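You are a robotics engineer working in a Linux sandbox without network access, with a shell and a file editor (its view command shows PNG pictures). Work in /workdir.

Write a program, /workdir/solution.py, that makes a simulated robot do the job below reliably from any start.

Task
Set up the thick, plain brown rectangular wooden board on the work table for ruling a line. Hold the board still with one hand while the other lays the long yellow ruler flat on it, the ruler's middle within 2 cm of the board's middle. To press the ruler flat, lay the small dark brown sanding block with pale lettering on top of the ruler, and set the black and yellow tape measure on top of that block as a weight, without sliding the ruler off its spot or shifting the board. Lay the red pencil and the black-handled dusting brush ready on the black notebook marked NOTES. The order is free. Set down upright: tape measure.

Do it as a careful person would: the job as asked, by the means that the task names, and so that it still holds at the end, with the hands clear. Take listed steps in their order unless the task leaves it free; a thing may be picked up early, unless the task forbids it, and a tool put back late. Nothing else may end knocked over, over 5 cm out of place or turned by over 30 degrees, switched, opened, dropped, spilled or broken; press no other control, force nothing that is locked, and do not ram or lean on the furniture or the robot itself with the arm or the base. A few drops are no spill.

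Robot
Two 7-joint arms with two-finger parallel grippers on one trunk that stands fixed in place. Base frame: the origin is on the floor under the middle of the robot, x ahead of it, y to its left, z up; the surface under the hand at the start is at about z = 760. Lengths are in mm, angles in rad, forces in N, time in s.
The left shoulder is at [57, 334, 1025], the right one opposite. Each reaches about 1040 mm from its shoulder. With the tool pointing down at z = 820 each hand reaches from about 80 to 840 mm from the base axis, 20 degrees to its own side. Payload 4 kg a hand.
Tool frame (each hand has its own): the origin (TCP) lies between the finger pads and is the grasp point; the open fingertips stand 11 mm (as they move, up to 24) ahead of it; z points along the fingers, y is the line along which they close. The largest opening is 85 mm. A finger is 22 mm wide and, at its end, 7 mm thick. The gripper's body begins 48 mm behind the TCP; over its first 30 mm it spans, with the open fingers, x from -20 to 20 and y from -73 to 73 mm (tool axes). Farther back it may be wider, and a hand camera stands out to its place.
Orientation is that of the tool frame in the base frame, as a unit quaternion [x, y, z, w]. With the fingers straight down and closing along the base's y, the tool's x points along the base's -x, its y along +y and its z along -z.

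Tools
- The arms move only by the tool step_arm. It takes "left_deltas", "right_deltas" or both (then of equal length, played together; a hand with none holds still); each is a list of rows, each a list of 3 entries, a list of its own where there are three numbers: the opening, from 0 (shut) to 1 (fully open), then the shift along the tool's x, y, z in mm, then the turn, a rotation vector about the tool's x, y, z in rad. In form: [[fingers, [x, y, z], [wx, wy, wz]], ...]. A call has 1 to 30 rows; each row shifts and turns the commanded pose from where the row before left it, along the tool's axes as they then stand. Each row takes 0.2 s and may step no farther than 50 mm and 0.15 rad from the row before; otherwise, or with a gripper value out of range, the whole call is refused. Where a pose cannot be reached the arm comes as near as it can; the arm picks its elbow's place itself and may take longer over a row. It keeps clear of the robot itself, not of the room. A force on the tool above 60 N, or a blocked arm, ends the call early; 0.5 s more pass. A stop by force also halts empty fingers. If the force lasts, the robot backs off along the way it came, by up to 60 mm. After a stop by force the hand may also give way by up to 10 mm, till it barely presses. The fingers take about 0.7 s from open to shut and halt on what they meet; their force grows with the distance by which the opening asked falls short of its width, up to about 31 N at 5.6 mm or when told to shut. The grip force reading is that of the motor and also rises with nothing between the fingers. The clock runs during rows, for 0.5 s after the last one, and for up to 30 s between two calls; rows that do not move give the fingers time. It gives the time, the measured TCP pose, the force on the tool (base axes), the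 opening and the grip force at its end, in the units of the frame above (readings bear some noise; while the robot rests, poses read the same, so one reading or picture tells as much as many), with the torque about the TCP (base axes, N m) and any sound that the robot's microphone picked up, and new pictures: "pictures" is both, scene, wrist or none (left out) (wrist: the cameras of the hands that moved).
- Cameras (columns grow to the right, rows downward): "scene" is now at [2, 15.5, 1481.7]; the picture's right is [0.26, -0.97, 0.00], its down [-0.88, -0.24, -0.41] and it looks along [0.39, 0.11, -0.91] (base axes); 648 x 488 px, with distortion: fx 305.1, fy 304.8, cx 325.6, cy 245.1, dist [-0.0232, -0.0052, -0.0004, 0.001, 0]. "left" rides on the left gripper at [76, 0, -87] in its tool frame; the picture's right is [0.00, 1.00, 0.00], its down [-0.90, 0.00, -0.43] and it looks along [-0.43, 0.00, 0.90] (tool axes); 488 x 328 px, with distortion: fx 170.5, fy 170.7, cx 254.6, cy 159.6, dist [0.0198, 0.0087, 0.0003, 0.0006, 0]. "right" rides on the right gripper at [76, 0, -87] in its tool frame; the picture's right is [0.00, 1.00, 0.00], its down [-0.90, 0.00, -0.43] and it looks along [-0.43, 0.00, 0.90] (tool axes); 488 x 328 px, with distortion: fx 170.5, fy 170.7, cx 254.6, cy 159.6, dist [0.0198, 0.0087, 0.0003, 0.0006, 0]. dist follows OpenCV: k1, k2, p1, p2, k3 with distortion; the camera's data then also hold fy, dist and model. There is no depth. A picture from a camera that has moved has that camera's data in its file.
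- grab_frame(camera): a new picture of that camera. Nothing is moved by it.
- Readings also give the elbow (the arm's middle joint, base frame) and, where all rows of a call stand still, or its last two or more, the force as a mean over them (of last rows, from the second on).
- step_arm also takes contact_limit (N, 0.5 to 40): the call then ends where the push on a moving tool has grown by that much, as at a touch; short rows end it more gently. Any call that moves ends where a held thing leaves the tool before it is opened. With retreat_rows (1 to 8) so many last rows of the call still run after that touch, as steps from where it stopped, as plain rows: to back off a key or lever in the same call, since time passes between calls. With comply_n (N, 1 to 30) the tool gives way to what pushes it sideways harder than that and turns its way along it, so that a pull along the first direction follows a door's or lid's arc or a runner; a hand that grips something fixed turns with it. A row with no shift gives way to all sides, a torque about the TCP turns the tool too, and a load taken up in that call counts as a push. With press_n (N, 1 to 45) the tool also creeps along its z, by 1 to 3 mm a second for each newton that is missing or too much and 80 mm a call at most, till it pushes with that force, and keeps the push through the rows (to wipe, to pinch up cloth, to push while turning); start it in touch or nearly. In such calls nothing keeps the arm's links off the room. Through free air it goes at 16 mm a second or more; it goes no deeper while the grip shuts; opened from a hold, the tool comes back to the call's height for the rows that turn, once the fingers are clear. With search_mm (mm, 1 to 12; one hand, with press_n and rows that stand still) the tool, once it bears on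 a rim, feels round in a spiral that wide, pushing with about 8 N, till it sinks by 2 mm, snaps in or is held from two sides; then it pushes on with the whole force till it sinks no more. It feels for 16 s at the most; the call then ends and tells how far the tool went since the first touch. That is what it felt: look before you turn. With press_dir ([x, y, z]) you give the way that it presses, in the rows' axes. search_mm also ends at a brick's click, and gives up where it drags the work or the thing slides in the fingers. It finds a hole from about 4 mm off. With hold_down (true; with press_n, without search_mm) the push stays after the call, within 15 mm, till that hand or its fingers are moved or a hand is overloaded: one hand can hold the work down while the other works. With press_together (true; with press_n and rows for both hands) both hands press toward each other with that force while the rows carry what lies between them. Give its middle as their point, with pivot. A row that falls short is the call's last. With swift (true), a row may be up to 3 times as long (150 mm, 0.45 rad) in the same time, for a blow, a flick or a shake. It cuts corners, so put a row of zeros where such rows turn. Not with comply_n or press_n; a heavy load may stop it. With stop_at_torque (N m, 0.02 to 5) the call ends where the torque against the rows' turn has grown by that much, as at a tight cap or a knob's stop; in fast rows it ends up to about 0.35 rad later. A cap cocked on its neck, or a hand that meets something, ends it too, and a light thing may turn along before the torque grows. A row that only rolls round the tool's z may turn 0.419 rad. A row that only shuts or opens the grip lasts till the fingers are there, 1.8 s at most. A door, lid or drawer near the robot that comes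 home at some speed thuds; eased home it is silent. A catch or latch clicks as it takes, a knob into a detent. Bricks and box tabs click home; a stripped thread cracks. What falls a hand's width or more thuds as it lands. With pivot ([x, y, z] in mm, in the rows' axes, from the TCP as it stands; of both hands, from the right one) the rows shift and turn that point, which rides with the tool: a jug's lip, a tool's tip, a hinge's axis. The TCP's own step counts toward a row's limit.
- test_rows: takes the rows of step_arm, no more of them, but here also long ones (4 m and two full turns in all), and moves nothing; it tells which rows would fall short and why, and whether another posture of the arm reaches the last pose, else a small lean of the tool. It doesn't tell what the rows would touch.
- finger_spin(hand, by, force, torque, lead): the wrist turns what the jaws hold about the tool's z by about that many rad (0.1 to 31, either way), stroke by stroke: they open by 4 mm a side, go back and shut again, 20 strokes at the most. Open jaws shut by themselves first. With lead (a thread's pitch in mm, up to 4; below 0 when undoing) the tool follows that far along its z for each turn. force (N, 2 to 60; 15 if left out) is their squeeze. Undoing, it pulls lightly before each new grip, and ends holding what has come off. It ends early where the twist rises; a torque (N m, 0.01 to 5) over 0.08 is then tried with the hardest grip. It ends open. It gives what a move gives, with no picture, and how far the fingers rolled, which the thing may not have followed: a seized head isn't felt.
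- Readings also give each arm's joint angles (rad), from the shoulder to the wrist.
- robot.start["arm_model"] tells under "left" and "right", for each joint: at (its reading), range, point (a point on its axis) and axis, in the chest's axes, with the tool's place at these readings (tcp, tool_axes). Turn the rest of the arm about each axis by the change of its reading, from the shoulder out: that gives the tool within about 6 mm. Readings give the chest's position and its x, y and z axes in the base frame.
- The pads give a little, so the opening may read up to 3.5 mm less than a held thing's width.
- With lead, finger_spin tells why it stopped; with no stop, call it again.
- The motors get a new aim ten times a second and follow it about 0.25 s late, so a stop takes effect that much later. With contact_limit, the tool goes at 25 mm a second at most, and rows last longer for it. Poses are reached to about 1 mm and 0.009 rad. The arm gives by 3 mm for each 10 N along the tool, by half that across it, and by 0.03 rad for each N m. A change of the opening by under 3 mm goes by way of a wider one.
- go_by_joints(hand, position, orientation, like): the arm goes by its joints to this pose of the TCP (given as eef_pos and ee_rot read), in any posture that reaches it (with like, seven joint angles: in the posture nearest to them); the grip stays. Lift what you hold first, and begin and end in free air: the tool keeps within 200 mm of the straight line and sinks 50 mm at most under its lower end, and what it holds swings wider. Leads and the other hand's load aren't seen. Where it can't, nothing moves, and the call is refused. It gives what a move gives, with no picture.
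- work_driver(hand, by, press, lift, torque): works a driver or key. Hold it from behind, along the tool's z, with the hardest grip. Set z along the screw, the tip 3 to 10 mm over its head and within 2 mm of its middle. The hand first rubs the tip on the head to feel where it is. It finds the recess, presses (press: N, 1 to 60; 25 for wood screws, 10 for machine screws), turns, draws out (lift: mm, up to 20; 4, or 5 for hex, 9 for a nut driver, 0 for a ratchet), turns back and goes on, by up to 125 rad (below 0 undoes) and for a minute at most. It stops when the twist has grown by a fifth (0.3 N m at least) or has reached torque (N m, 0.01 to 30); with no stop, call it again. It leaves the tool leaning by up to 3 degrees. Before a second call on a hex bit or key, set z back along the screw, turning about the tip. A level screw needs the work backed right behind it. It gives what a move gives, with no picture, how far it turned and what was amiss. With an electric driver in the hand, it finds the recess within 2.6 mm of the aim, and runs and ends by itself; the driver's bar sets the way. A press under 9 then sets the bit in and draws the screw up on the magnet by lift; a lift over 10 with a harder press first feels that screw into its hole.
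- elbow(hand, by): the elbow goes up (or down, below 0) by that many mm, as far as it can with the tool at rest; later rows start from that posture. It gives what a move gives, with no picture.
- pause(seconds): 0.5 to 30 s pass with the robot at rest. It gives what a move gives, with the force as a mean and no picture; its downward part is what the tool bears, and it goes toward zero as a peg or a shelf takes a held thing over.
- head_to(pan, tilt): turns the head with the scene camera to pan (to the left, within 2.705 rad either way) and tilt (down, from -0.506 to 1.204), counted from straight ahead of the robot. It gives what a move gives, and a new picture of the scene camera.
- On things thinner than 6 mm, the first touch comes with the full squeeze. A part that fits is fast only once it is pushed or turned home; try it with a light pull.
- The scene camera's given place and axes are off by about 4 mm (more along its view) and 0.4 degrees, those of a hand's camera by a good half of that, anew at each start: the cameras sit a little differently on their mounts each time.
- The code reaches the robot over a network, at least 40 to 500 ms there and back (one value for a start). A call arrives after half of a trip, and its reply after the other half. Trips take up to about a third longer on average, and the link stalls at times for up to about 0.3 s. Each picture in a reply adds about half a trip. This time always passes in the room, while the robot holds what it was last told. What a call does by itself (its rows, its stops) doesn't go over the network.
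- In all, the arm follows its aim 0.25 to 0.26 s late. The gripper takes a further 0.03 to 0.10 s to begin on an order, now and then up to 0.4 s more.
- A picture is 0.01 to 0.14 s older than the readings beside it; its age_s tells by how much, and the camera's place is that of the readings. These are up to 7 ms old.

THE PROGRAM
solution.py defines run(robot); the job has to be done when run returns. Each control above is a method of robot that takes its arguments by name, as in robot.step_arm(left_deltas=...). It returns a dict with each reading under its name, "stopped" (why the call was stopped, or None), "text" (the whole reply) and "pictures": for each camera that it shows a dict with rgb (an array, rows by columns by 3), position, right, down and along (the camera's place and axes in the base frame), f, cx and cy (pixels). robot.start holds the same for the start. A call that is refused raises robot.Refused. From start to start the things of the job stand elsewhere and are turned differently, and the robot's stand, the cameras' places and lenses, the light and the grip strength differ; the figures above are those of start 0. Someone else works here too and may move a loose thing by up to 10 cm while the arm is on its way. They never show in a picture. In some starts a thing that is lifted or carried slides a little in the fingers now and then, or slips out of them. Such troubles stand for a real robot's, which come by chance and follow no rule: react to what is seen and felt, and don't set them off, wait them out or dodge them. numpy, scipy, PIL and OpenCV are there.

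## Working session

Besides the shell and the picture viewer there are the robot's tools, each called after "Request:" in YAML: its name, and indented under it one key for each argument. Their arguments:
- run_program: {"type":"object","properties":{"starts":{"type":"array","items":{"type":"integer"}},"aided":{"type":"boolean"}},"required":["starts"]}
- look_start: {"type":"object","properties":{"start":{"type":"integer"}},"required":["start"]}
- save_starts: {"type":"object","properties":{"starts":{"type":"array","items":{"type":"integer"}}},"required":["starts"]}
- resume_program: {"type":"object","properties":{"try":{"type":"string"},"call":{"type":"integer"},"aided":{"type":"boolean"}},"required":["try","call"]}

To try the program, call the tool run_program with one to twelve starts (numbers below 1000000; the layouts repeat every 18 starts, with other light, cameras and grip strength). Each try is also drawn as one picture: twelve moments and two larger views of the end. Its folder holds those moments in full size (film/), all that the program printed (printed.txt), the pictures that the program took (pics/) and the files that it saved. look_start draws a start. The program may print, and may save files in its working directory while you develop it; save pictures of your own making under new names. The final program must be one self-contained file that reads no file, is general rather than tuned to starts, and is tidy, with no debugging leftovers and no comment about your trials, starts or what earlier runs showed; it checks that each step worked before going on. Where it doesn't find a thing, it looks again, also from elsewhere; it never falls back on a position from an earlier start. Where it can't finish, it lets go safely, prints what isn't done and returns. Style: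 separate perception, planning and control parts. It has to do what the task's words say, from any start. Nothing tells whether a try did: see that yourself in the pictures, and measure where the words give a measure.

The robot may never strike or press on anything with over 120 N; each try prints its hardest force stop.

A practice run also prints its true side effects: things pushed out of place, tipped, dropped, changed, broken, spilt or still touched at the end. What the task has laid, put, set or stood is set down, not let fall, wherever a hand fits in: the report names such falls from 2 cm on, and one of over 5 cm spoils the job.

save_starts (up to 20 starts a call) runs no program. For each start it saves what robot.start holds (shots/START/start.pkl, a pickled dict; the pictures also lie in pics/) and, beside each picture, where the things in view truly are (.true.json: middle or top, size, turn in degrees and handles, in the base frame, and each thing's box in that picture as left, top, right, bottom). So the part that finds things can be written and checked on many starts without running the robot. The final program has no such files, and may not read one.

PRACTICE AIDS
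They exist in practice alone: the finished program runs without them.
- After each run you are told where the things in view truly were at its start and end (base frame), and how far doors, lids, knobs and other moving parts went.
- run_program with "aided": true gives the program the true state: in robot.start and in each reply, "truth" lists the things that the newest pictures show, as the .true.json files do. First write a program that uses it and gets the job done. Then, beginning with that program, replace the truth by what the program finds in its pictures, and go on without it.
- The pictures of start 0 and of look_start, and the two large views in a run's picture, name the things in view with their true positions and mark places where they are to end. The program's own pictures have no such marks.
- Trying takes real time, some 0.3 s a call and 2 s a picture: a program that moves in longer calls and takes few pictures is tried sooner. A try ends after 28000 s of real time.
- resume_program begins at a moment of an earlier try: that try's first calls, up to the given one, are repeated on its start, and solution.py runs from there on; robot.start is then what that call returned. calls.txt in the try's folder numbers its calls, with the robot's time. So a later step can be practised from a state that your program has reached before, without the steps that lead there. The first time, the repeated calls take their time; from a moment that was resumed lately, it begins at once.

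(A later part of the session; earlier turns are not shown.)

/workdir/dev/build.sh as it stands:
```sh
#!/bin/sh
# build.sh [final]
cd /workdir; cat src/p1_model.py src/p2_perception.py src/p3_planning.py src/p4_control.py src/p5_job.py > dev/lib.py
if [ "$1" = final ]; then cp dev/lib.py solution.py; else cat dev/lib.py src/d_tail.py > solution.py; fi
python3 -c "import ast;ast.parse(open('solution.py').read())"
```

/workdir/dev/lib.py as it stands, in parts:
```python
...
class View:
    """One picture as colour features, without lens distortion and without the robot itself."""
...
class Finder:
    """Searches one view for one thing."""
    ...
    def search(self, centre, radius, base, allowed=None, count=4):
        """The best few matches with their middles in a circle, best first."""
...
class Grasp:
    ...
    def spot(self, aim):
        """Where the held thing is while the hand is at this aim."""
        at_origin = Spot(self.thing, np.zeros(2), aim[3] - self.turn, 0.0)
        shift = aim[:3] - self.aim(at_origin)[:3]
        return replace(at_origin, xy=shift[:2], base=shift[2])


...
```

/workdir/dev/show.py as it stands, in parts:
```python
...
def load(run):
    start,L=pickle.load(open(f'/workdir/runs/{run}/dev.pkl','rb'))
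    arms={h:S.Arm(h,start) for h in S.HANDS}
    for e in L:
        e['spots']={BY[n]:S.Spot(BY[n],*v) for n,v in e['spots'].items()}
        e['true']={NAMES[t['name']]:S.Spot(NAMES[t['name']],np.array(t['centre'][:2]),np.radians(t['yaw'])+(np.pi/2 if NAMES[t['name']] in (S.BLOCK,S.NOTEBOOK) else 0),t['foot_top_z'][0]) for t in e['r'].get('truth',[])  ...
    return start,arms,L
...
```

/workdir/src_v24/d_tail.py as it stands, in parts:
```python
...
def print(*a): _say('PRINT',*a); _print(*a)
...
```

View /workdir/runs/033_start1006/film.png

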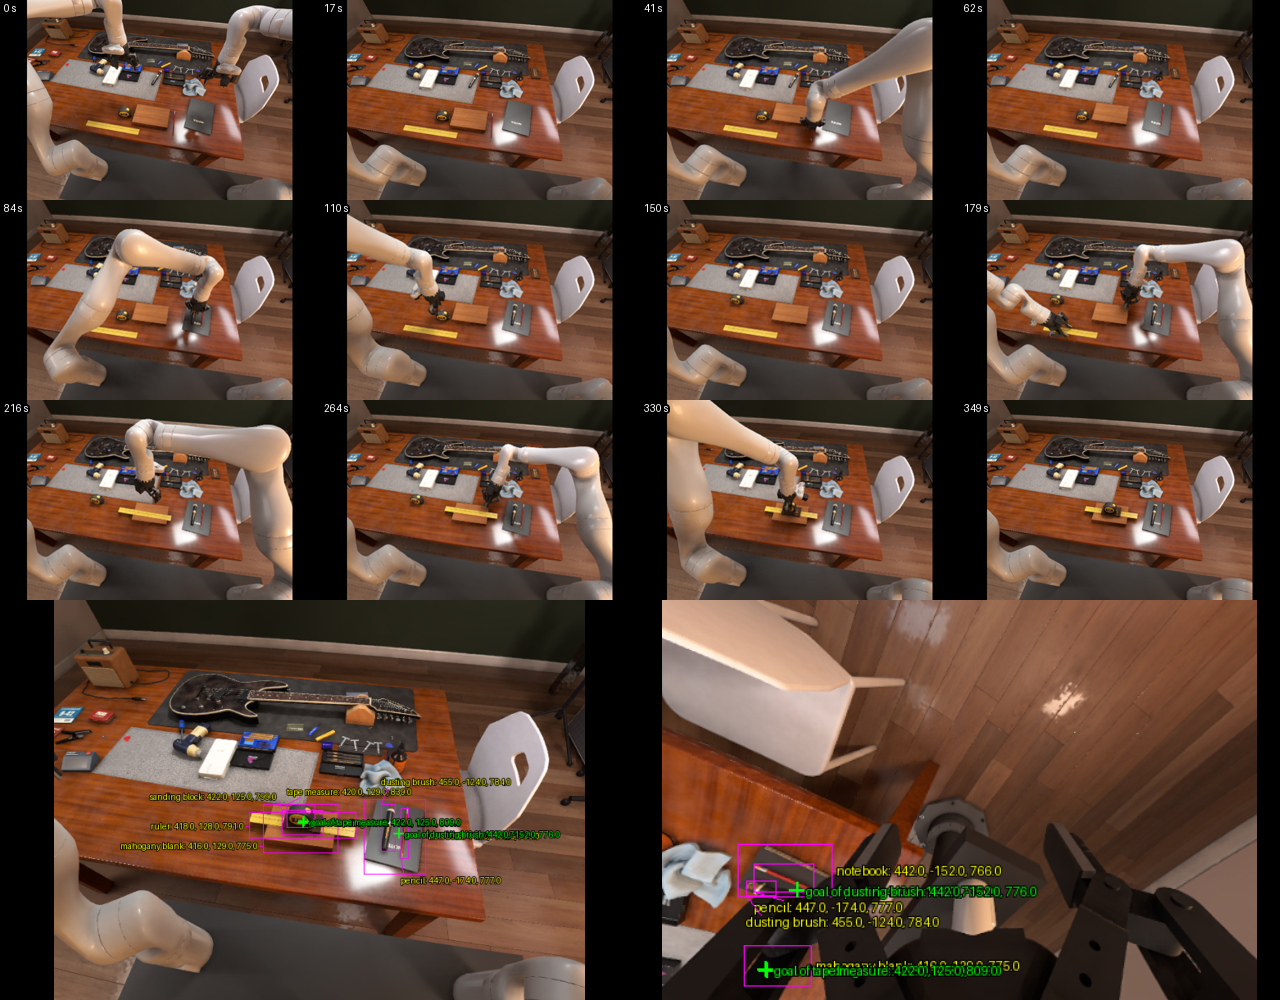

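```bash
cd /workdir; ls runs/033_start1006/pics | grep png | tr '\n' ' '; echo; sed -n 48,72p runs/033_start1006/calls.txt | cut -c1-130; ls runs/033_start1003/pics | grep png | tr '\n' ' '; echo; ls runs/033_start1002/pics | grep png | tr '\n' ' '
```

```text
000_left.png 000_right.png 000_scene.png 007_scene.png 008_scene.png 012_right.png 015_right.png 023_right.png 030_right.png 035_left.png 038_left.png 046_left.png 053_left.png 057_left.png 060_left.png 071_left.png 077_right.png 083_right.png 091_left.png 093_left.png 095_left.png 110_right.png 116_right.png 123_left.png 125_left.png 127_left.png 139_left.png 145_right.png 147_right.png 155_right.png 162_right.png 167_left.png 169_left.png 173_left.png 180_left.png 182_scene.png 183_scene.png 
48 116.7 s step_arm
49 119.8 s step_arm
50 120.8 s step_arm
51 124.7 s step_arm
52 125.8 s step_arm
53 127.4 s step_arm
54 129.0 s step_arm
55 129.2 s grab_frame
56 136.4 s step_arm
57 136.7 s test_rows
58 137.0 s test_rows
59 141.8 s step_arm
60 142.0 s grab_frame
61 150.3 s step_arm
62 150.6 s test_rows
63 150.9 s test_rows
64 155.6 s step_arm
65 155.9 s grab_frame
66 158.2 s step_arm
67 160.5 s step_arm
68 163.5 s step_arm
69 165.9 s step_arm
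70 169.8 s step_arm
71 170.1 s grab_frame
72 173.3 s step_arm
000_left.png 000_right.png 000_scene.png 007_scene.png 008_scene.png 012_left.png 015_left.png 022_left.png 034_left.png 037_left.png 041_left.png 043_left.png 048_left.png 051_left.png 053_left.png 059_left.png 064_right.png 067_right.png 073_right.png 077_left.png 089_left.png 094_right.png 096_right.png 103_right.png 110_right.png 115_left.png 117_left.png 125_left.png 131_left.png 135_left.png 137_left.png 148_left.png 154_right.png 161_left.png 163_left.png 165_left.png 178_left.png 184_right.png 186_right.png 194_right.png 201_right.png 205_left.png 207_left.png 212_left.png 218_left.png 221_scene.png 222_scene.png 
000_left.png 000_right.png 000_scene.png 007_scene.png 008_scene.png 013_left.png 015_left.png 023_left.png 034_left.png 038_left.png 042_left.png 044_left.png 052_left.png 059_left.png 063_left.png 066_left.png 074_left.png 081_left.png 087_left.png 095_right.png 097_right.png 099_right.png 112_right.png 120_right.png 122_right.png 130_right.png 137_right.png 142_left.png 144_left.png 149_left.png 155_left.png 158_scene.png 159_scene.png 
```

```bash
cd /workdir && cp solution.py final_v24.py && dev/build.sh
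```

```text
(no output)
```

Request:
run_program:
  starts: [1003,1006,1002,1001]
  aided: true

```text
start 1003: the program ran to its end; ended at 295 s after 143 calls; force stops 0; side effects: none; picture: runs/034_start1003/film.png
truly, at the start (base frame, mm): ruler middle [438.0, 380.0, 761.0], turned -90.0 degrees; mahogany blank middle [414.0, 67.0, 775.0], turned 153.0 degrees; sanding block middle [885.0, -330.0, 766.0], turned -86.0 degrees; tape measure middle [310.0, 242.0, 793.0], turned -59.0 degrees; pencil middle [350.0, -141.0, 764.0], turned 90.0 degrees; notebook middle [473.0, -196.0, 766.0], turned -180.0 degrees; dusting brush middle [747.0, 107.0, 771.0], turned -15.0 degrees; oil spray button middle [760.0, -200.0, 877.0], slid to -0.0 (shut 0.0, open 5.0); microfibre cloth middle [691.0, -144.0, 778.0], its own corners [[621.0, -85.0, 793.0], [637.0, -217.0, 763.0], [778.0, -159.0, 777.0], [742.0, -93.0, 786.0]], 43% lying open; fretboard oil bottle middle [760.0, -200.0, 813.0], turned 175.0 degrees; parts box lid middle [810.0, -188.0, 783.0], turned -84.0 degrees; wax block middle [838.0, -215.0, 770.0], turned -90.0 degrees; file case lid middle [721.0, -12.0, 763.0], turned to 180.0 degrees (shut 0.0, open 180.0); guitar pick middle [870.0, -181.0, 763.0], turned -30.0 degrees; radius gauge middle [852.0, -138.0, 765.0], turned 5.0 degrees; long hex key middle [735.0, 283.0, 766.0], turned -67.0 degrees
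truly, at the end (base frame, mm): ruler middle [415.0, 70.0, 791.0], turned -27.0 degrees; mahogany blank middle [414.0, 67.0, 775.0], turned 153.0 degrees; sanding block middle [418.0, 70.0, 799.0], turned -117.0 degrees; tape measure middle [416.0, 72.0, 839.0], turned -27.0 degrees; pencil middle [445.0, -204.0, 777.0], turned 90.0 degrees; notebook middle [473.0, -196.0, 766.0], turned -180.0 degrees; dusting brush middle [500.0, -200.0, 784.0], turned -90.0 degrees
truly, parts that move: oil spray button slides from 0 (shut) to 5 (open) mm: -0 at the start, -0 to -0 on the way, -0 at the end; file case lid turns from 0 (shut) to 180 (open) degrees: 180 at the start, 180 to 180 on the way, 180 at the end; sanitiser lid turns from 0 (shut) to 100 (open) degrees: -0 at the start, -0 to -0 on the way, -0 at the end; wrench case lid turns from 0 (shut) to 180 (open) degrees: 180 at the start, 180 to 180 on the way, 180 at the end; winder chuck turns from 0 (shut) to 360 (open) degrees: -0 at the start, -0 to -0 on the way, -0 at the end; winder trigger slides from 0 (shut) to 4 (open) mm: -0 at the start, -0 to -0 on the way, -0 at the end; sanitiser start button slides from 0 (shut) to 1 (open) mm: -0 at the start, -0 to -0 on the way, -0 at the end; fourth tuning peg turns from 0 (shut) to 360 (open) degrees: 0 at the start, 0 to 0 on the way, 0 at the end
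Setback: the notebook has moved.
Done.

start 1006: the program ran to its end; ended at 490 s after 221 calls; force stops 1, the hardest at 60 N; side effects: none; picture: runs/034_start1006/film.png
truly, at the start (base frame, mm): ruler middle [278.0, 337.0, 761.0], turned -90.0 degrees; mahogany blank middle [380.0, 130.0, 775.0], turned -90.0 degrees; sanding block middle [835.0, -280.0, 766.0], turned -86.0 degrees; tape measure middle [373.0, 286.0, 793.0], turned -83.0 degrees; pencil middle [360.0, -3.0, 764.0], turned -177.0 degrees; notebook middle [442.0, -152.0, 766.0], turned 82.0 degrees; dusting brush middle [697.0, 157.0, 771.0], turned -15.0 degrees; oil spray button middle [711.0, -150.0, 877.0], slid to -0.0 (shut 0.0, open 5.0); microfibre cloth middle [641.0, -94.0, 778.0], its own corners [[571.0, -35.0, 793.0], [587.0, -167.0, 763.0], [729.0, -108.0, 777.0], [692.0, -43.0, 786.0]], 43% lying open; fretboard oil bottle middle [711.0, -150.0, 813.0], turned 175.0 degrees; wrench case lid middle [670.0, 357.0, 765.0], turned to 180.0 degrees (shut 0.0, open 180.0); long hex key middle [685.0, 333.0, 766.0], turned -67.0 degrees; guitar pick middle [669.0, 364.0, 764.0], turned -85.0 degrees; long hex bit middle [725.0, 330.0, 783.0], turned -90.0 degrees; long hex bit middle [733.0, 330.0, 783.0], turned -90.0 degrees; parts box lid middle [760.0, -138.0, 783.0], turned -84.0 degrees
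truly, at the end (base frame, mm): ruler middle [375.0, 131.0, 791.0], turned -90.0 degrees; mahogany blank middle [380.0, 130.0, 775.0], turned -90.0 degrees; sanding block middle [371.0, 132.0, 799.0], turned 180.0 degrees; tape measure middle [374.0, 133.0, 839.0], turned -91.0 degrees; pencil middle [448.0, -174.0, 777.0], turned 172.0 degrees; notebook middle [442.0, -152.0, 766.0], turned 82.0 degrees; dusting brush middle [454.0, -124.0, 784.0], turned -7.0 degrees
truly, parts that move: oil spray button slides from 0 (shut) to 5 (open) mm: -0 at the start, -0 to -0 on the way, -0 at the end; wrench case lid turns from 0 (shut) to 180 (open) degrees: 180 at the start, 180 to 180 on the way, 180 at the end; file case lid turns from 0 (shut) to 180 (open) degrees: 180 at the start, 180 to 180 on the way, 180 at the end; sanitiser lid turns from 0 (shut) to 100 (open) degrees: -0 at the start, -0 to -0 on the way, -0 at the end; winder chuck turns from 0 (shut) to 360 (open) degrees: -0 at the start, -0 to -0 on the way, -0 at the end; sanitiser start button slides from 0 (shut) to 1 (open) mm: -0 at the start, -0 to -0 on the way, -0 at the end; winder trigger slides from 0 (shut) to 4 (open) mm: -0 at the start, -0 to -0 on the way, -0 at the end; sixth tuning peg turns from 0 (shut) to 360 (open) degrees: 0 at the start, 0 to 0 on the way, 0 at the end
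Setback: the ruler slipped out of the fingers.
Setback: the sanding block slipped out of the fingers.
Setback: the fingers met the sanding block.
Setback: the fingers did not close on the sanding block.
Done.

start 1002: the program ran to its end; ended at 267 s after 129 calls; force stops 0; side effects: none; picture: runs/034_start1002/film.png
truly, at the start (base frame, mm): ruler middle [297.0, 269.0, 761.0], turned -90.0 degrees; mahogany blank middle [416.0, 136.0, 775.0], turned 78.0 degrees; sanding block middle [885.0, -330.0, 766.0], turned -86.0 degrees; tape measure middle [361.0, 355.0, 793.0], turned -68.0 degrees; pencil middle [296.0, -44.0, 764.0], turned -102.0 degrees; notebook middle [466.0, -194.0, 766.0], turned -111.0 degrees; dusting brush middle [747.0, 107.0, 771.0], turned -15.0 degrees; oil spray button middle [760.0, -200.0, 877.0], slid to -0.0 (shut 0.0, open 5.0); microfibre cloth middle [691.0, -144.0, 778.0], its own corners [[621.0, -85.0, 793.0], [637.0, -217.0, 763.0], [778.0, -159.0, 777.0], [742.0, -93.0, 786.0]], 43% lying open; long hex key middle [735.0, 283.0, 766.0], turned -67.0 degrees; wrench case lid middle [720.0, 307.0, 765.0], turned to 180.0 degrees (shut 0.0, open 180.0); guitar pick middle [719.0, 313.0, 764.0], turned -85.0 degrees; fretboard oil bottle middle [760.0, -200.0, 813.0], turned 175.0 degrees; long hex bit middle [775.0, 280.0, 783.0], turned -90.0 degrees; long hex bit middle [783.0, 280.0, 783.0], turned -90.0 degrees; long hex bit middle [791.0, 280.0, 783.0], turned -90.0 degrees
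truly, at the end (base frame, mm): ruler middle [415.0, 134.0, 791.0], turned -101.0 degrees; mahogany blank middle [416.0, 136.0, 775.0], turned 78.0 degrees; sanding block middle [413.0, 135.0, 799.0], turned -11.0 degrees; tape measure middle [412.0, 138.0, 839.0], turned -101.0 degrees; pencil middle [469.0, -171.0, 777.0], turned -21.0 degrees; notebook middle [466.0, -194.0, 766.0], turned -111.0 degrees; dusting brush middle [462.0, -224.0, 784.0], turned -21.0 degrees
truly, parts that move: oil spray button slides from 0 (shut) to 5 (open) mm: -0 at the start, -0 to -0 on the way, -0 at the end; wrench case lid turns from 0 (shut) to 180 (open) degrees: 180 at the start, 180 to 180 on the way, 180 at the end; sanitiser lid turns from 0 (shut) to 100 (open) degrees: -0 at the start, -0 to -0 on the way, -0 at the end; winder chuck turns from 0 (shut) to 360 (open) degrees: -0 at the start, -0 to -0 on the way, -0 at the end; sanitiser start button slides from 0 (shut) to 1 (open) mm: -0 at the start, -0 to -0 on the way, -0 at the end; file case lid turns from 0 (shut) to 180 (open) degrees: 180 at the start, 180 to 180 on the way, 180 at the end; sixth tuning peg turns from 0 (shut) to 360 (open) degrees: 0 at the start, 0 to 0 on the way, 0 at the end; fourth tuning peg turns from 0 (shut) to 360 (open) degrees: 0 at the start, 0 to 0 on the way, 0 at the end
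Setback: the notebook has moved.
Done.

start 1001: the program ran to its end; ended at 279 s after 120 calls; force stops 0; side effects: none; picture: runs/034_start1001/film.png
truly, at the start (base frame, mm): ruler middle [427.0, 482.0, 761.0], turned -90.0 degrees; mahogany blank middle [309.0, 38.0, 775.0], turned -1.0 degrees; sanding block middle [785.0, -380.0, 766.0], turned -86.0 degrees; tape measure middle [369.0, 193.0, 793.0], turned 30.0 degrees; pencil middle [217.0, -165.0, 764.0], turned 94.0 degrees; notebook middle [370.0, -250.0, 766.0], turned -164.0 degrees; dusting brush middle [647.0, 57.0, 771.0], turned -15.0 degrees; oil spray button middle [661.0, -250.0, 877.0], slid to -0.0 (shut 0.0, open 5.0); long hex key middle [635.0, 233.0, 766.0], turned -67.0 degrees; fretboard oil bottle middle [661.0, -250.0, 813.0], turned 175.0 degrees; microfibre cloth middle [591.0, -194.0, 778.0], its own corners [[521.0, -135.0, 793.0], [537.0, -267.0, 763.0], [679.0, -208.0, 777.0], [642.0, -143.0, 786.0]], 43% lying open; wrench case lid middle [620.0, 257.0, 765.0], turned to 180.0 degrees (shut 0.0, open 180.0); long hex bit middle [675.0, 230.0, 783.0], turned -90.0 degrees; long hex bit middle [683.0, 230.0, 783.0], turned -90.0 degrees; guitar pick middle [619.0, 264.0, 764.0], turned -85.0 degrees; long hex bit middle [691.0, 230.0, 783.0], turned -90.0 degrees
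truly, at the end (base frame, mm): ruler middle [313.0, 40.0, 791.0], turned 179.0 degrees; mahogany blank middle [309.0, 38.0, 775.0], turned -1.0 degrees; sanding block middle [310.0, 40.0, 799.0], turned -91.0 degrees; tape measure middle [312.0, 40.0, 839.0], turned -1.0 degrees; pencil middle [335.0, -262.0, 777.0], turned 107.0 degrees; notebook middle [370.0, -250.0, 766.0], turned -164.0 degrees; dusting brush middle [397.0, -251.0, 784.0], turned -73.0 degrees; bench tuner middle [510.0, 875.0, 777.0], turned -82.0 degrees
truly, parts that move: oil spray button slides from 0 (shut) to 5 (open) mm: -0 at the start, -0 to -0 on the way, -0 at the end; wrench case lid turns from 0 (shut) to 180 (open) degrees: 180 at the start, 180 to 180 on the way, 180 at the end; winder chuck turns from 0 (shut) to 360 (open) degrees: -0 at the start, -0 to -0 on the way, -0 at the end; sanitiser lid turns from 0 (shut) to 100 (open) degrees: -0 at the start, -0 to -0 on the way, -0 at the end; file case lid turns from 0 (shut) to 180 (open) degrees: 180 at the start, 180 to 180 on the way, 180 at the end; sanitiser start button slides from 0 (shut) to 1 (open) mm: -0 at the start, -0 to -0 on the way, -0 at the end; winder trigger slides from 0 (shut) to 4 (open) mm: -0 at the start, -0 to -0 on the way, -0 at the end; sixth tuning peg turns from 0 (shut) to 360 (open) degrees: 0 at the start, 0 to 0 on the way, 0 at the end
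Done.
```

```bash
cd /workdir && cp final_v24.py solution.py; for s in 1003 1002; do echo "== $s"; grep -m1 -B7 "notebook has moved" runs/034_start$s/log.txt | cut -c1-150; done; echo == 1003; grep -A45 "notebook has moved" runs/034_start1003/log.txt | cut -c1-150 | grep -v " pic " | head -34; echo == 1006; grep -B5 "board has moved" runs/034_start1006/log.txt | cut -c1-150
```

```text
== 1003
[  36.3 #10]   near pencil [ 351. -136.] 91 z760 sc 0.98 seen 0.97 fit 1.01 ERR [ 5.  -1.4] 1 dz 0 tilt 0
[  42.0 #12] touch left -0.2 [-0.07 -0.44  0.    0.    0.  ]
[  44.0 #14] fingers left 0 -> 7.6 32.4
[  44.0 #14] path 135 top 30
[  46.2 #16] pic 3 left
[  46.2 #16]   inhand [-4.9 -0.3] -0.3 tilt 1
[  46.2 #16]   near notebo [ 472. -231.] 92 z760 sc 0.73 seen 0.55 fit 1.08 ERR [35.3 -0.7] 2 dz 0 tilt 0
[  46.2 #16] PRINT Setback: the notebook has moved.
== 1002
[  36.6 #10]   near pencil [293. -49.] 78 z760 sc 0.71 seen 0.71 fit 0.86 ERR [ 5.3 -1.6] -0 dz 0 tilt 0
[  42.2 #12] touch left -0.2 [ 0.24  0.37 -0.   -0.   -0.  ]
[  44.0 #14] fingers left 0 -> 7.5 25.8
[  44.0 #14] path 275 top 30
[  48.9 #16] pic 3 left
[  48.9 #16]   inhand [ 4.9 -0.5] -0.5 tilt 2
[  48.9 #16]   near notebo [ 500. -212.] 158 z760 sc 0.71 seen 0.53 fit 1.06 ERR [38.3 -4.3] -1 dz 0 tilt 0
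[  48.9 #16] PRINT Setback: the notebook has moved.
== 1003
[  46.2 #16] PRINT Setback: the notebook has moved.
[  46.2 #16] PUT_ASIDE
[  46.2 #16] path 130 top 30
[  54.7 #19] touch left 0.2 [ 0.1 -0.5  0.  -0.  -0. ]
[  55.7 #20] fingers left 24 -> 24.1 0.0
[  58.5 #22] FIND pencil
[  59.9 #24]   near pencil [ 330. -186.] 90 z760 sc 1.00 seen 1.00 fit 1.00 ERR [ 4.9 -1.9] 0 dz 0 tilt 0
[  59.9 #24] FIND notebook
[  62.6 #26]   near notebo [ 473. -197.] 90 z760 sc 0.99 seen 1.00 fit 0.99 ERR [1.3 0. ] 0 dz 0 tilt 0
[  62.6 #26] PLAN pencil 0.1 left [0. 0. 0. 0.] to [ 446. -197.] 90 773.0 hold None
[  65.0 #28]   near pencil [ 330. -186.] 90 z760 sc 1.00 seen 1.00 fit 1.00 ERR [ 4.6 -1.8] 0 dz 0 tilt 0
[  67.5 #30]   near pencil [ 329. -186.] 90 z760 sc 0.98 seen 0.97 fit 1.01 ERR [ 5.5 -1.4] 0 dz 0 tilt 0
[  72.8 #32] touch left 0.2 [ 0.51 -0.3   0.    0.    0.  ]
[  74.8 #34] fingers left 0 -> 7.5 31.9
[  74.8 #34] path 140 top 30
[  77.0 #36]   inhand [-6.3 -0.1] -0.8 tilt 3
[  77.0 #36]   near notebo [ 473. -197.] 90 z760 sc 0.70 seen 0.52 fit 1.07 ERR [1.3 0. ] 0 dz 0 tilt 0
[  82.6 #38] touch left 0.1 [-1.11 -0.24 -0.   -0.    0.  ]
[  83.6 #39] fingers left 24 -> 24.1 0.2
[  86.4 #42]   near notebo [ 473. -197.] 90 z760 sc 0.97 seen 0.98 fit 0.99 ERR [ 1.5 -0.3] -0 dz 0 tilt 0
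[  86.4 #42]   near pencil [ 445. -199.] 89 z773 sc 1.00 seen 1.00 fit 1.00 ERR [ 5.3 -0.3] -1 dz 0 tilt 0
[  86.4 #42] PLAN dusting brush 0.6 left [ 3.14 -0.16  0.    0.  ] to [ 500. -197.] 270 773.0 hold None
[  91.3 #44]   near dustin [747. 110.] 345 z760 sc 1.00 seen 1.00 fit 1.00 ERR [-1.1  3.1] 0 dz 1 tilt 1
[  94.1 #46]   near dustin [746. 110.] 345 z760 sc 0.95 seen 0.98 fit 0.96 ERR [-1.8  3. ] -0 dz 1 tilt 1
[ 100.9 #48] touch left 1.2 [-0.43  1.01 -0.    0.    0.  ]
[ 102.9 #50] fingers left 0 -> 18.0 32.1
[ 102.9 #50] path 505 top 101
[ 109.4 #52]   inhand [2.6 0.1] -3.4 tilt 0
[ 109.4 #52]   near notebo [ 473. -197.] 90 z760 sc 0.70 seen 0.51 fit 1.08 ERR [ 1.5 -0.3] -0 dz 0 tilt 0
[ 114.8 #54] touch left 2.0 [ 0.19  0.29  0.   -0.   -0.  ]
[ 116.0 #55] fingers left 36 -> 36.0 0.1
[ 118.7 #58]   near notebo [ 474. -197.] 90 z760 sc 0.93 seen 0.91 fit 1.01 ERR [0.7 0.8] 0 dz 0 tilt 0
[ 118.7 #58]   near pencil [ 447. -199.] 90 z773 sc 1.00 seen 1.00 fit 1.00 ERR [ 4.7 -1.8] 0 dz 0 tilt 0
[ 118.7 #58]   near dustin [ 501. -199.] 270 z773 sc 1.00 seen 1.00 fit 1.00 ERR [-1.3  1. ] 0 dz 3 tilt 1
== 1006
```

```bash
cd /workdir && python3 - <<'E'
import sys,json; sys.path[:0]=['dev']
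import lib as S, numpy as np
from PIL import Image
for n in ('008_scene','053_left','057_left','060_left','071_left','077_right','083_right'):
    p='runs/033_start1006/pics/'+n; j=json.load(open(p+'.json')); j['rgb']=np.array(Image.open(p+'.png').convert('RGB'))
    v=S.View(j,np.array([[0,0,-5000,1.]])); s=S.Finder(v,S.BOARD).search(np.array([395.,130]),90,760.)[0]
    print(n,s.spot.xy.round(),round(s.score,2),round(s.seen,2),'camera',np.round(j['position']))
E
grep -A75 "PLAN sanding" runs/034_start1006/log.txt | grep -v " pic " | cut -c1-185 | head -58
```

```text
008_scene [384. 133.] 0.91 1.0 camera [  17.   11. 1495.]
053_left [417. 134.] 0.94 0.98 camera [ 525. -131. 1035.]
057_left [411. 132.] 0.93 1.0 camera [ 382.  361. 1036.]
060_left [410. 158.] 0.72 1.0 camera [359. 364. 966.]
071_left [370. 177.] 0.64 1.0 camera [ 457.  559. 1034.]
077_right [418. 128.] 0.99 1.0 camera [ 450.   96. 1049.]
083_right [418. 128.] 1.0 1.0 camera [ 486.   91. 1050.]
[ 256.1 #102] PLAN sanding block 0.8 right [ 3.14 -0.32  0.    0.  ] to [371. 130.] 90 793.0 hold None
[ 259.8 #104]   near sandin [ 837. -279.] 4 z760 sc 0.88 seen 1.00 fit 0.88 ERR [2.2 0.4] 0 dz 0 tilt 0
[ 262.0 #106]   near sandin [ 837. -280.] 3 z760 sc 0.96 seen 1.00 fit 0.96 ERR [ 2.  -0.4] -1 dz 0 tilt 0
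[ 267.8 #108] touch right 0.5 [ 0.69 -0.8   0.   -0.    0.  ]
[ 270.8 #110] fingers right 0 -> 59.9 29.0
[ 270.8 #110] path 810 top 58
[ 278.0 #112] STOP step_arm stopped in row 6 (right hand): the held thing left the tool; the commanded pose is now the measured one
[ 278.0 #112] MISSED right [  99.23 -174.46    1.5    -1.11    0.      0.  ] [ 0.2   0.64 -0.62  1.96  0.98  0.52 -1.05]
[ 279.8 #113] fingers right 79 -> 78.8 0.1
[ 279.8 #113] PRINT Setback: the sanding block slipped out of the fingers.
[ 281.4 #114] FIND sanding block
[ 283.5 #116]   near sandin [474. -61.] 187 z773 sc 0.87 seen 0.87 fit 0.96 ERR [1.6 2.7] -0 dz 13 tilt 13
[ 283.5 #116] PLAN sanding block 2.0 right [ 3.14  0.24  0.   30.  ] to [371. 130.] 90 793.0 hold None
[ 286.6 #118]   near sandin [478. -63.] 7 z773 sc 0.87 seen 0.87 fit 0.95 ERR [5.1 0.2] -0 dz 13 tilt 13
[ 289.0 #120]   near sandin [469. -65.] 8 z760 sc 0.87 seen 0.87 fit 0.95 ERR [-4.5 -0.6] 1 dz 0 tilt 13
[ 293.2 #121] touch right 12.8 [ 1.66 -1.72 -0.01 -0.    0.  ]
[ 293.2 #121] PRINT Setback: the fingers met the sanding block.
[ 295.0 #122] FIND sanding block
[ 297.1 #124]   near sandin [472. -62.] 5 z760 sc 0.85 seen 0.92 fit 0.90 ERR [-1.1  0.3] -1 dz 0 tilt 13
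[ 297.1 #124]   near dustin [ 453. -119.] 350 z773 sc 1.00 seen 1.00 fit 1.00 ERR [-1.3  4.5] -3 dz 3 tilt 1
[ 308.1 #127]   near sandin [473. -59.] 4 z760 sc 0.84 seen 0.97 fit 0.86 ERR [0.4 3.4] -2 dz 0 tilt 13
[ 321.5 #131] touch left 2.3 [-0.14 -0.36  0.01  0.   -0.  ]
[ 326.9 #132] DEV left [ -0.95   0.73 -10.97   0.    -0.     0.  ] [ 0.41  0.79 -0.41  1.75  0.81  0.47 -0.84]
[ 328.6 #133] FIND sanding block
[ 331.7 #135]   near sandin [478. -54.] 1 z773 sc 0.87 seen 0.98 fit 0.88 ERR [0.  2.9] 2 dz 13 tilt 13
[ 337.2 #136] PLAN sanding block 0.9 right [3.14 0.   0.   0.  ] to [371. 130.] 90 793.0 hold None
[ 342.2 #138]   near sandin [481. -57.] -2 z773 sc 0.92 seen 0.97 fit 0.94 ERR [ 3.1 -0.1] -1 dz 13 tilt 13
[ 344.7 #140]   near sandin [483. -58.] 175 z773 sc 0.84 seen 1.00 fit 0.84 ERR [ 5.4 -1.1] -4 dz 13 tilt 13
[ 350.9 #142] touch right 0.1 [-0.39 -0.1  -0.    0.   -0.  ]
[ 353.7 #144] STOP step_arm stopped in row 1 (right hand): the force on the tool passed its limit at 60 N (the readings are from after the stop); the commanded pose is now the me
[ 353.7 #144] fingers right 0 -> 0.1 23.1
[ 355.4 #145] fingers right 79 -> 79.6 0.1
[ 355.4 #145] PRINT Setback: the fingers did not close on the sanding block.
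[ 357.7 #146] FIND sanding block
[ 359.4 #148]   near sandin [486. -46.] 175 z760 sc 0.90 seen 1.00 fit 0.90 ERR [ 4.7 -0.2] -0 dz 0 tilt 0
[ 362.2 #150]   near sandin [485. -44.] 174 z760 sc 0.87 seen 1.00 fit 0.87 ERR [3.9 1.3] -1 dz 0 tilt 0
[ 375.5 #154] touch right -0.4 [ 0.39  0.12 -0.    0.    0.01]
[ 382.5 #156] FIND sanding block
[ 385.1 #158]   near sandin [505. -11.] 175 z760 sc 0.92 seen 0.98 fit 0.94 ERR [ 3.2 -0.3] 0 dz 0 tilt 0
[ 388.1 #160]   near sandin [505.  -7.] 176 z760 sc 0.94 seen 0.98 fit 0.95 ERR [2.8 3.1] 1 dz 0 tilt 0
[ 401.8 #164] touch right -0.4 [ 0.35  0.63  0.   -0.01 -0.  ]
[ 409.0 #166] FIND sanding block
[ 411.8 #168]   near sandin [540.  14.] 168 z760 sc 0.91 seen 1.00 fit 0.91 ERR [1.9 0.1] 1 dz 0 tilt 0
[ 417.7 #169] PLAN sanding block 0.3 left [3.14 0.   0.   0.  ] to [371. 130.] 270 793.0 hold None
[ 422.2 #171]   near sandin [540.  18.] 167 z760 sc 0.97 seen 1.00 fit 0.97 ERR [1.  4.2] 0 dz 0 tilt 0
[ 424.5 #173]   near sandin [541.  17.] 167 z760 sc 0.98 seen 1.00 fit 0.98 ERR [2.2 3.3] 0 dz 0 tilt 0
[ 430.5 #175] touch left 0.3 [ 0.35  0.88 -0.    0.    0.  ]
[ 433.3 #177] fingers left 0 -> 59.9 28.7
[ 433.3 #177] path 285 top 54
[ 438.6 #179]   inhand [-2.1 -0.2] 0.2 tilt 0
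[ 438.6 #179]   near board [376. 133.] 90 z760 sc 0.60 seen 0.32 fit 1.12 ERR [-2.7 -4.3] -0 dz 0 tilt 0
[ 444.7 #181] touch left -0.1 [ 0.32 -0.86  0.    0.   -0.  ]
[ 445.9 #182] fingers left 76 -> 76.0 0.1
[ 449.1 #185]   near board [383. 129.] 90 z760 sc 0.84 seen 0.77 fit 1.02 ERR [1.  3.5] -0 dz 0 tilt 0
[ 449.1 #185]   near ruler [378. 127.] 90 z790 sc 0.69 seen 0.51 fit 1.04 ERR [4.4 3.4] 0 dz 0 tilt 0
[ 449.1 #185]   near sandin [374. 130.] 90 z793 sc 0.99 seen 1.00 fit 0.99 ERR [2.1 2.9] -0 dz 0 tilt 0
[ 449.1 #185] PLAN tape measure 0.4 left [3.14 0.   0.   0.  ] to [374. 130.] 270 806.0 hold None
[ 453.4 #187]   near tape m [460. 478.] 274 z760 sc 0.89 seen 1.00 fit 0.89 ERR [5.9 1.7] 4 dz 0 tilt 1
```

```bash
cd /workdir && md5sum solution.py final_v24.py && wc -l solution.py src/*.py && ls runs | tail -20 && diff -rq src src_v24
```

```text
7126b0d40d12b9338e7c377c1e774d05  solution.py
7126b0d40d12b9338e7c377c1e774d05  final_v24.py
  1870 solution.py
    61 src/d_tail.py
   283 src/p1_model.py
   609 src/p2_perception.py
   434 src/p3_planning.py
   130 src/p4_control.py
   414 src/p5_job.py
   133 src/t5_job.py
    28 src/x_collect.py
    16 src/x_drop.py
    17 src/x_reach.py
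    23 src/x_ruler.py
  4018 total
032_start210
032_start211
032_start212
032_start213
032_start214
032_start215
033_start1000
033_start1001
033_start1002
033_start1003
033_start1004
033_start1005
033_start1006
033_start1007
033_start1008
033_start1009
034_start1001
034_start1002
034_start1003
034_start1006
```

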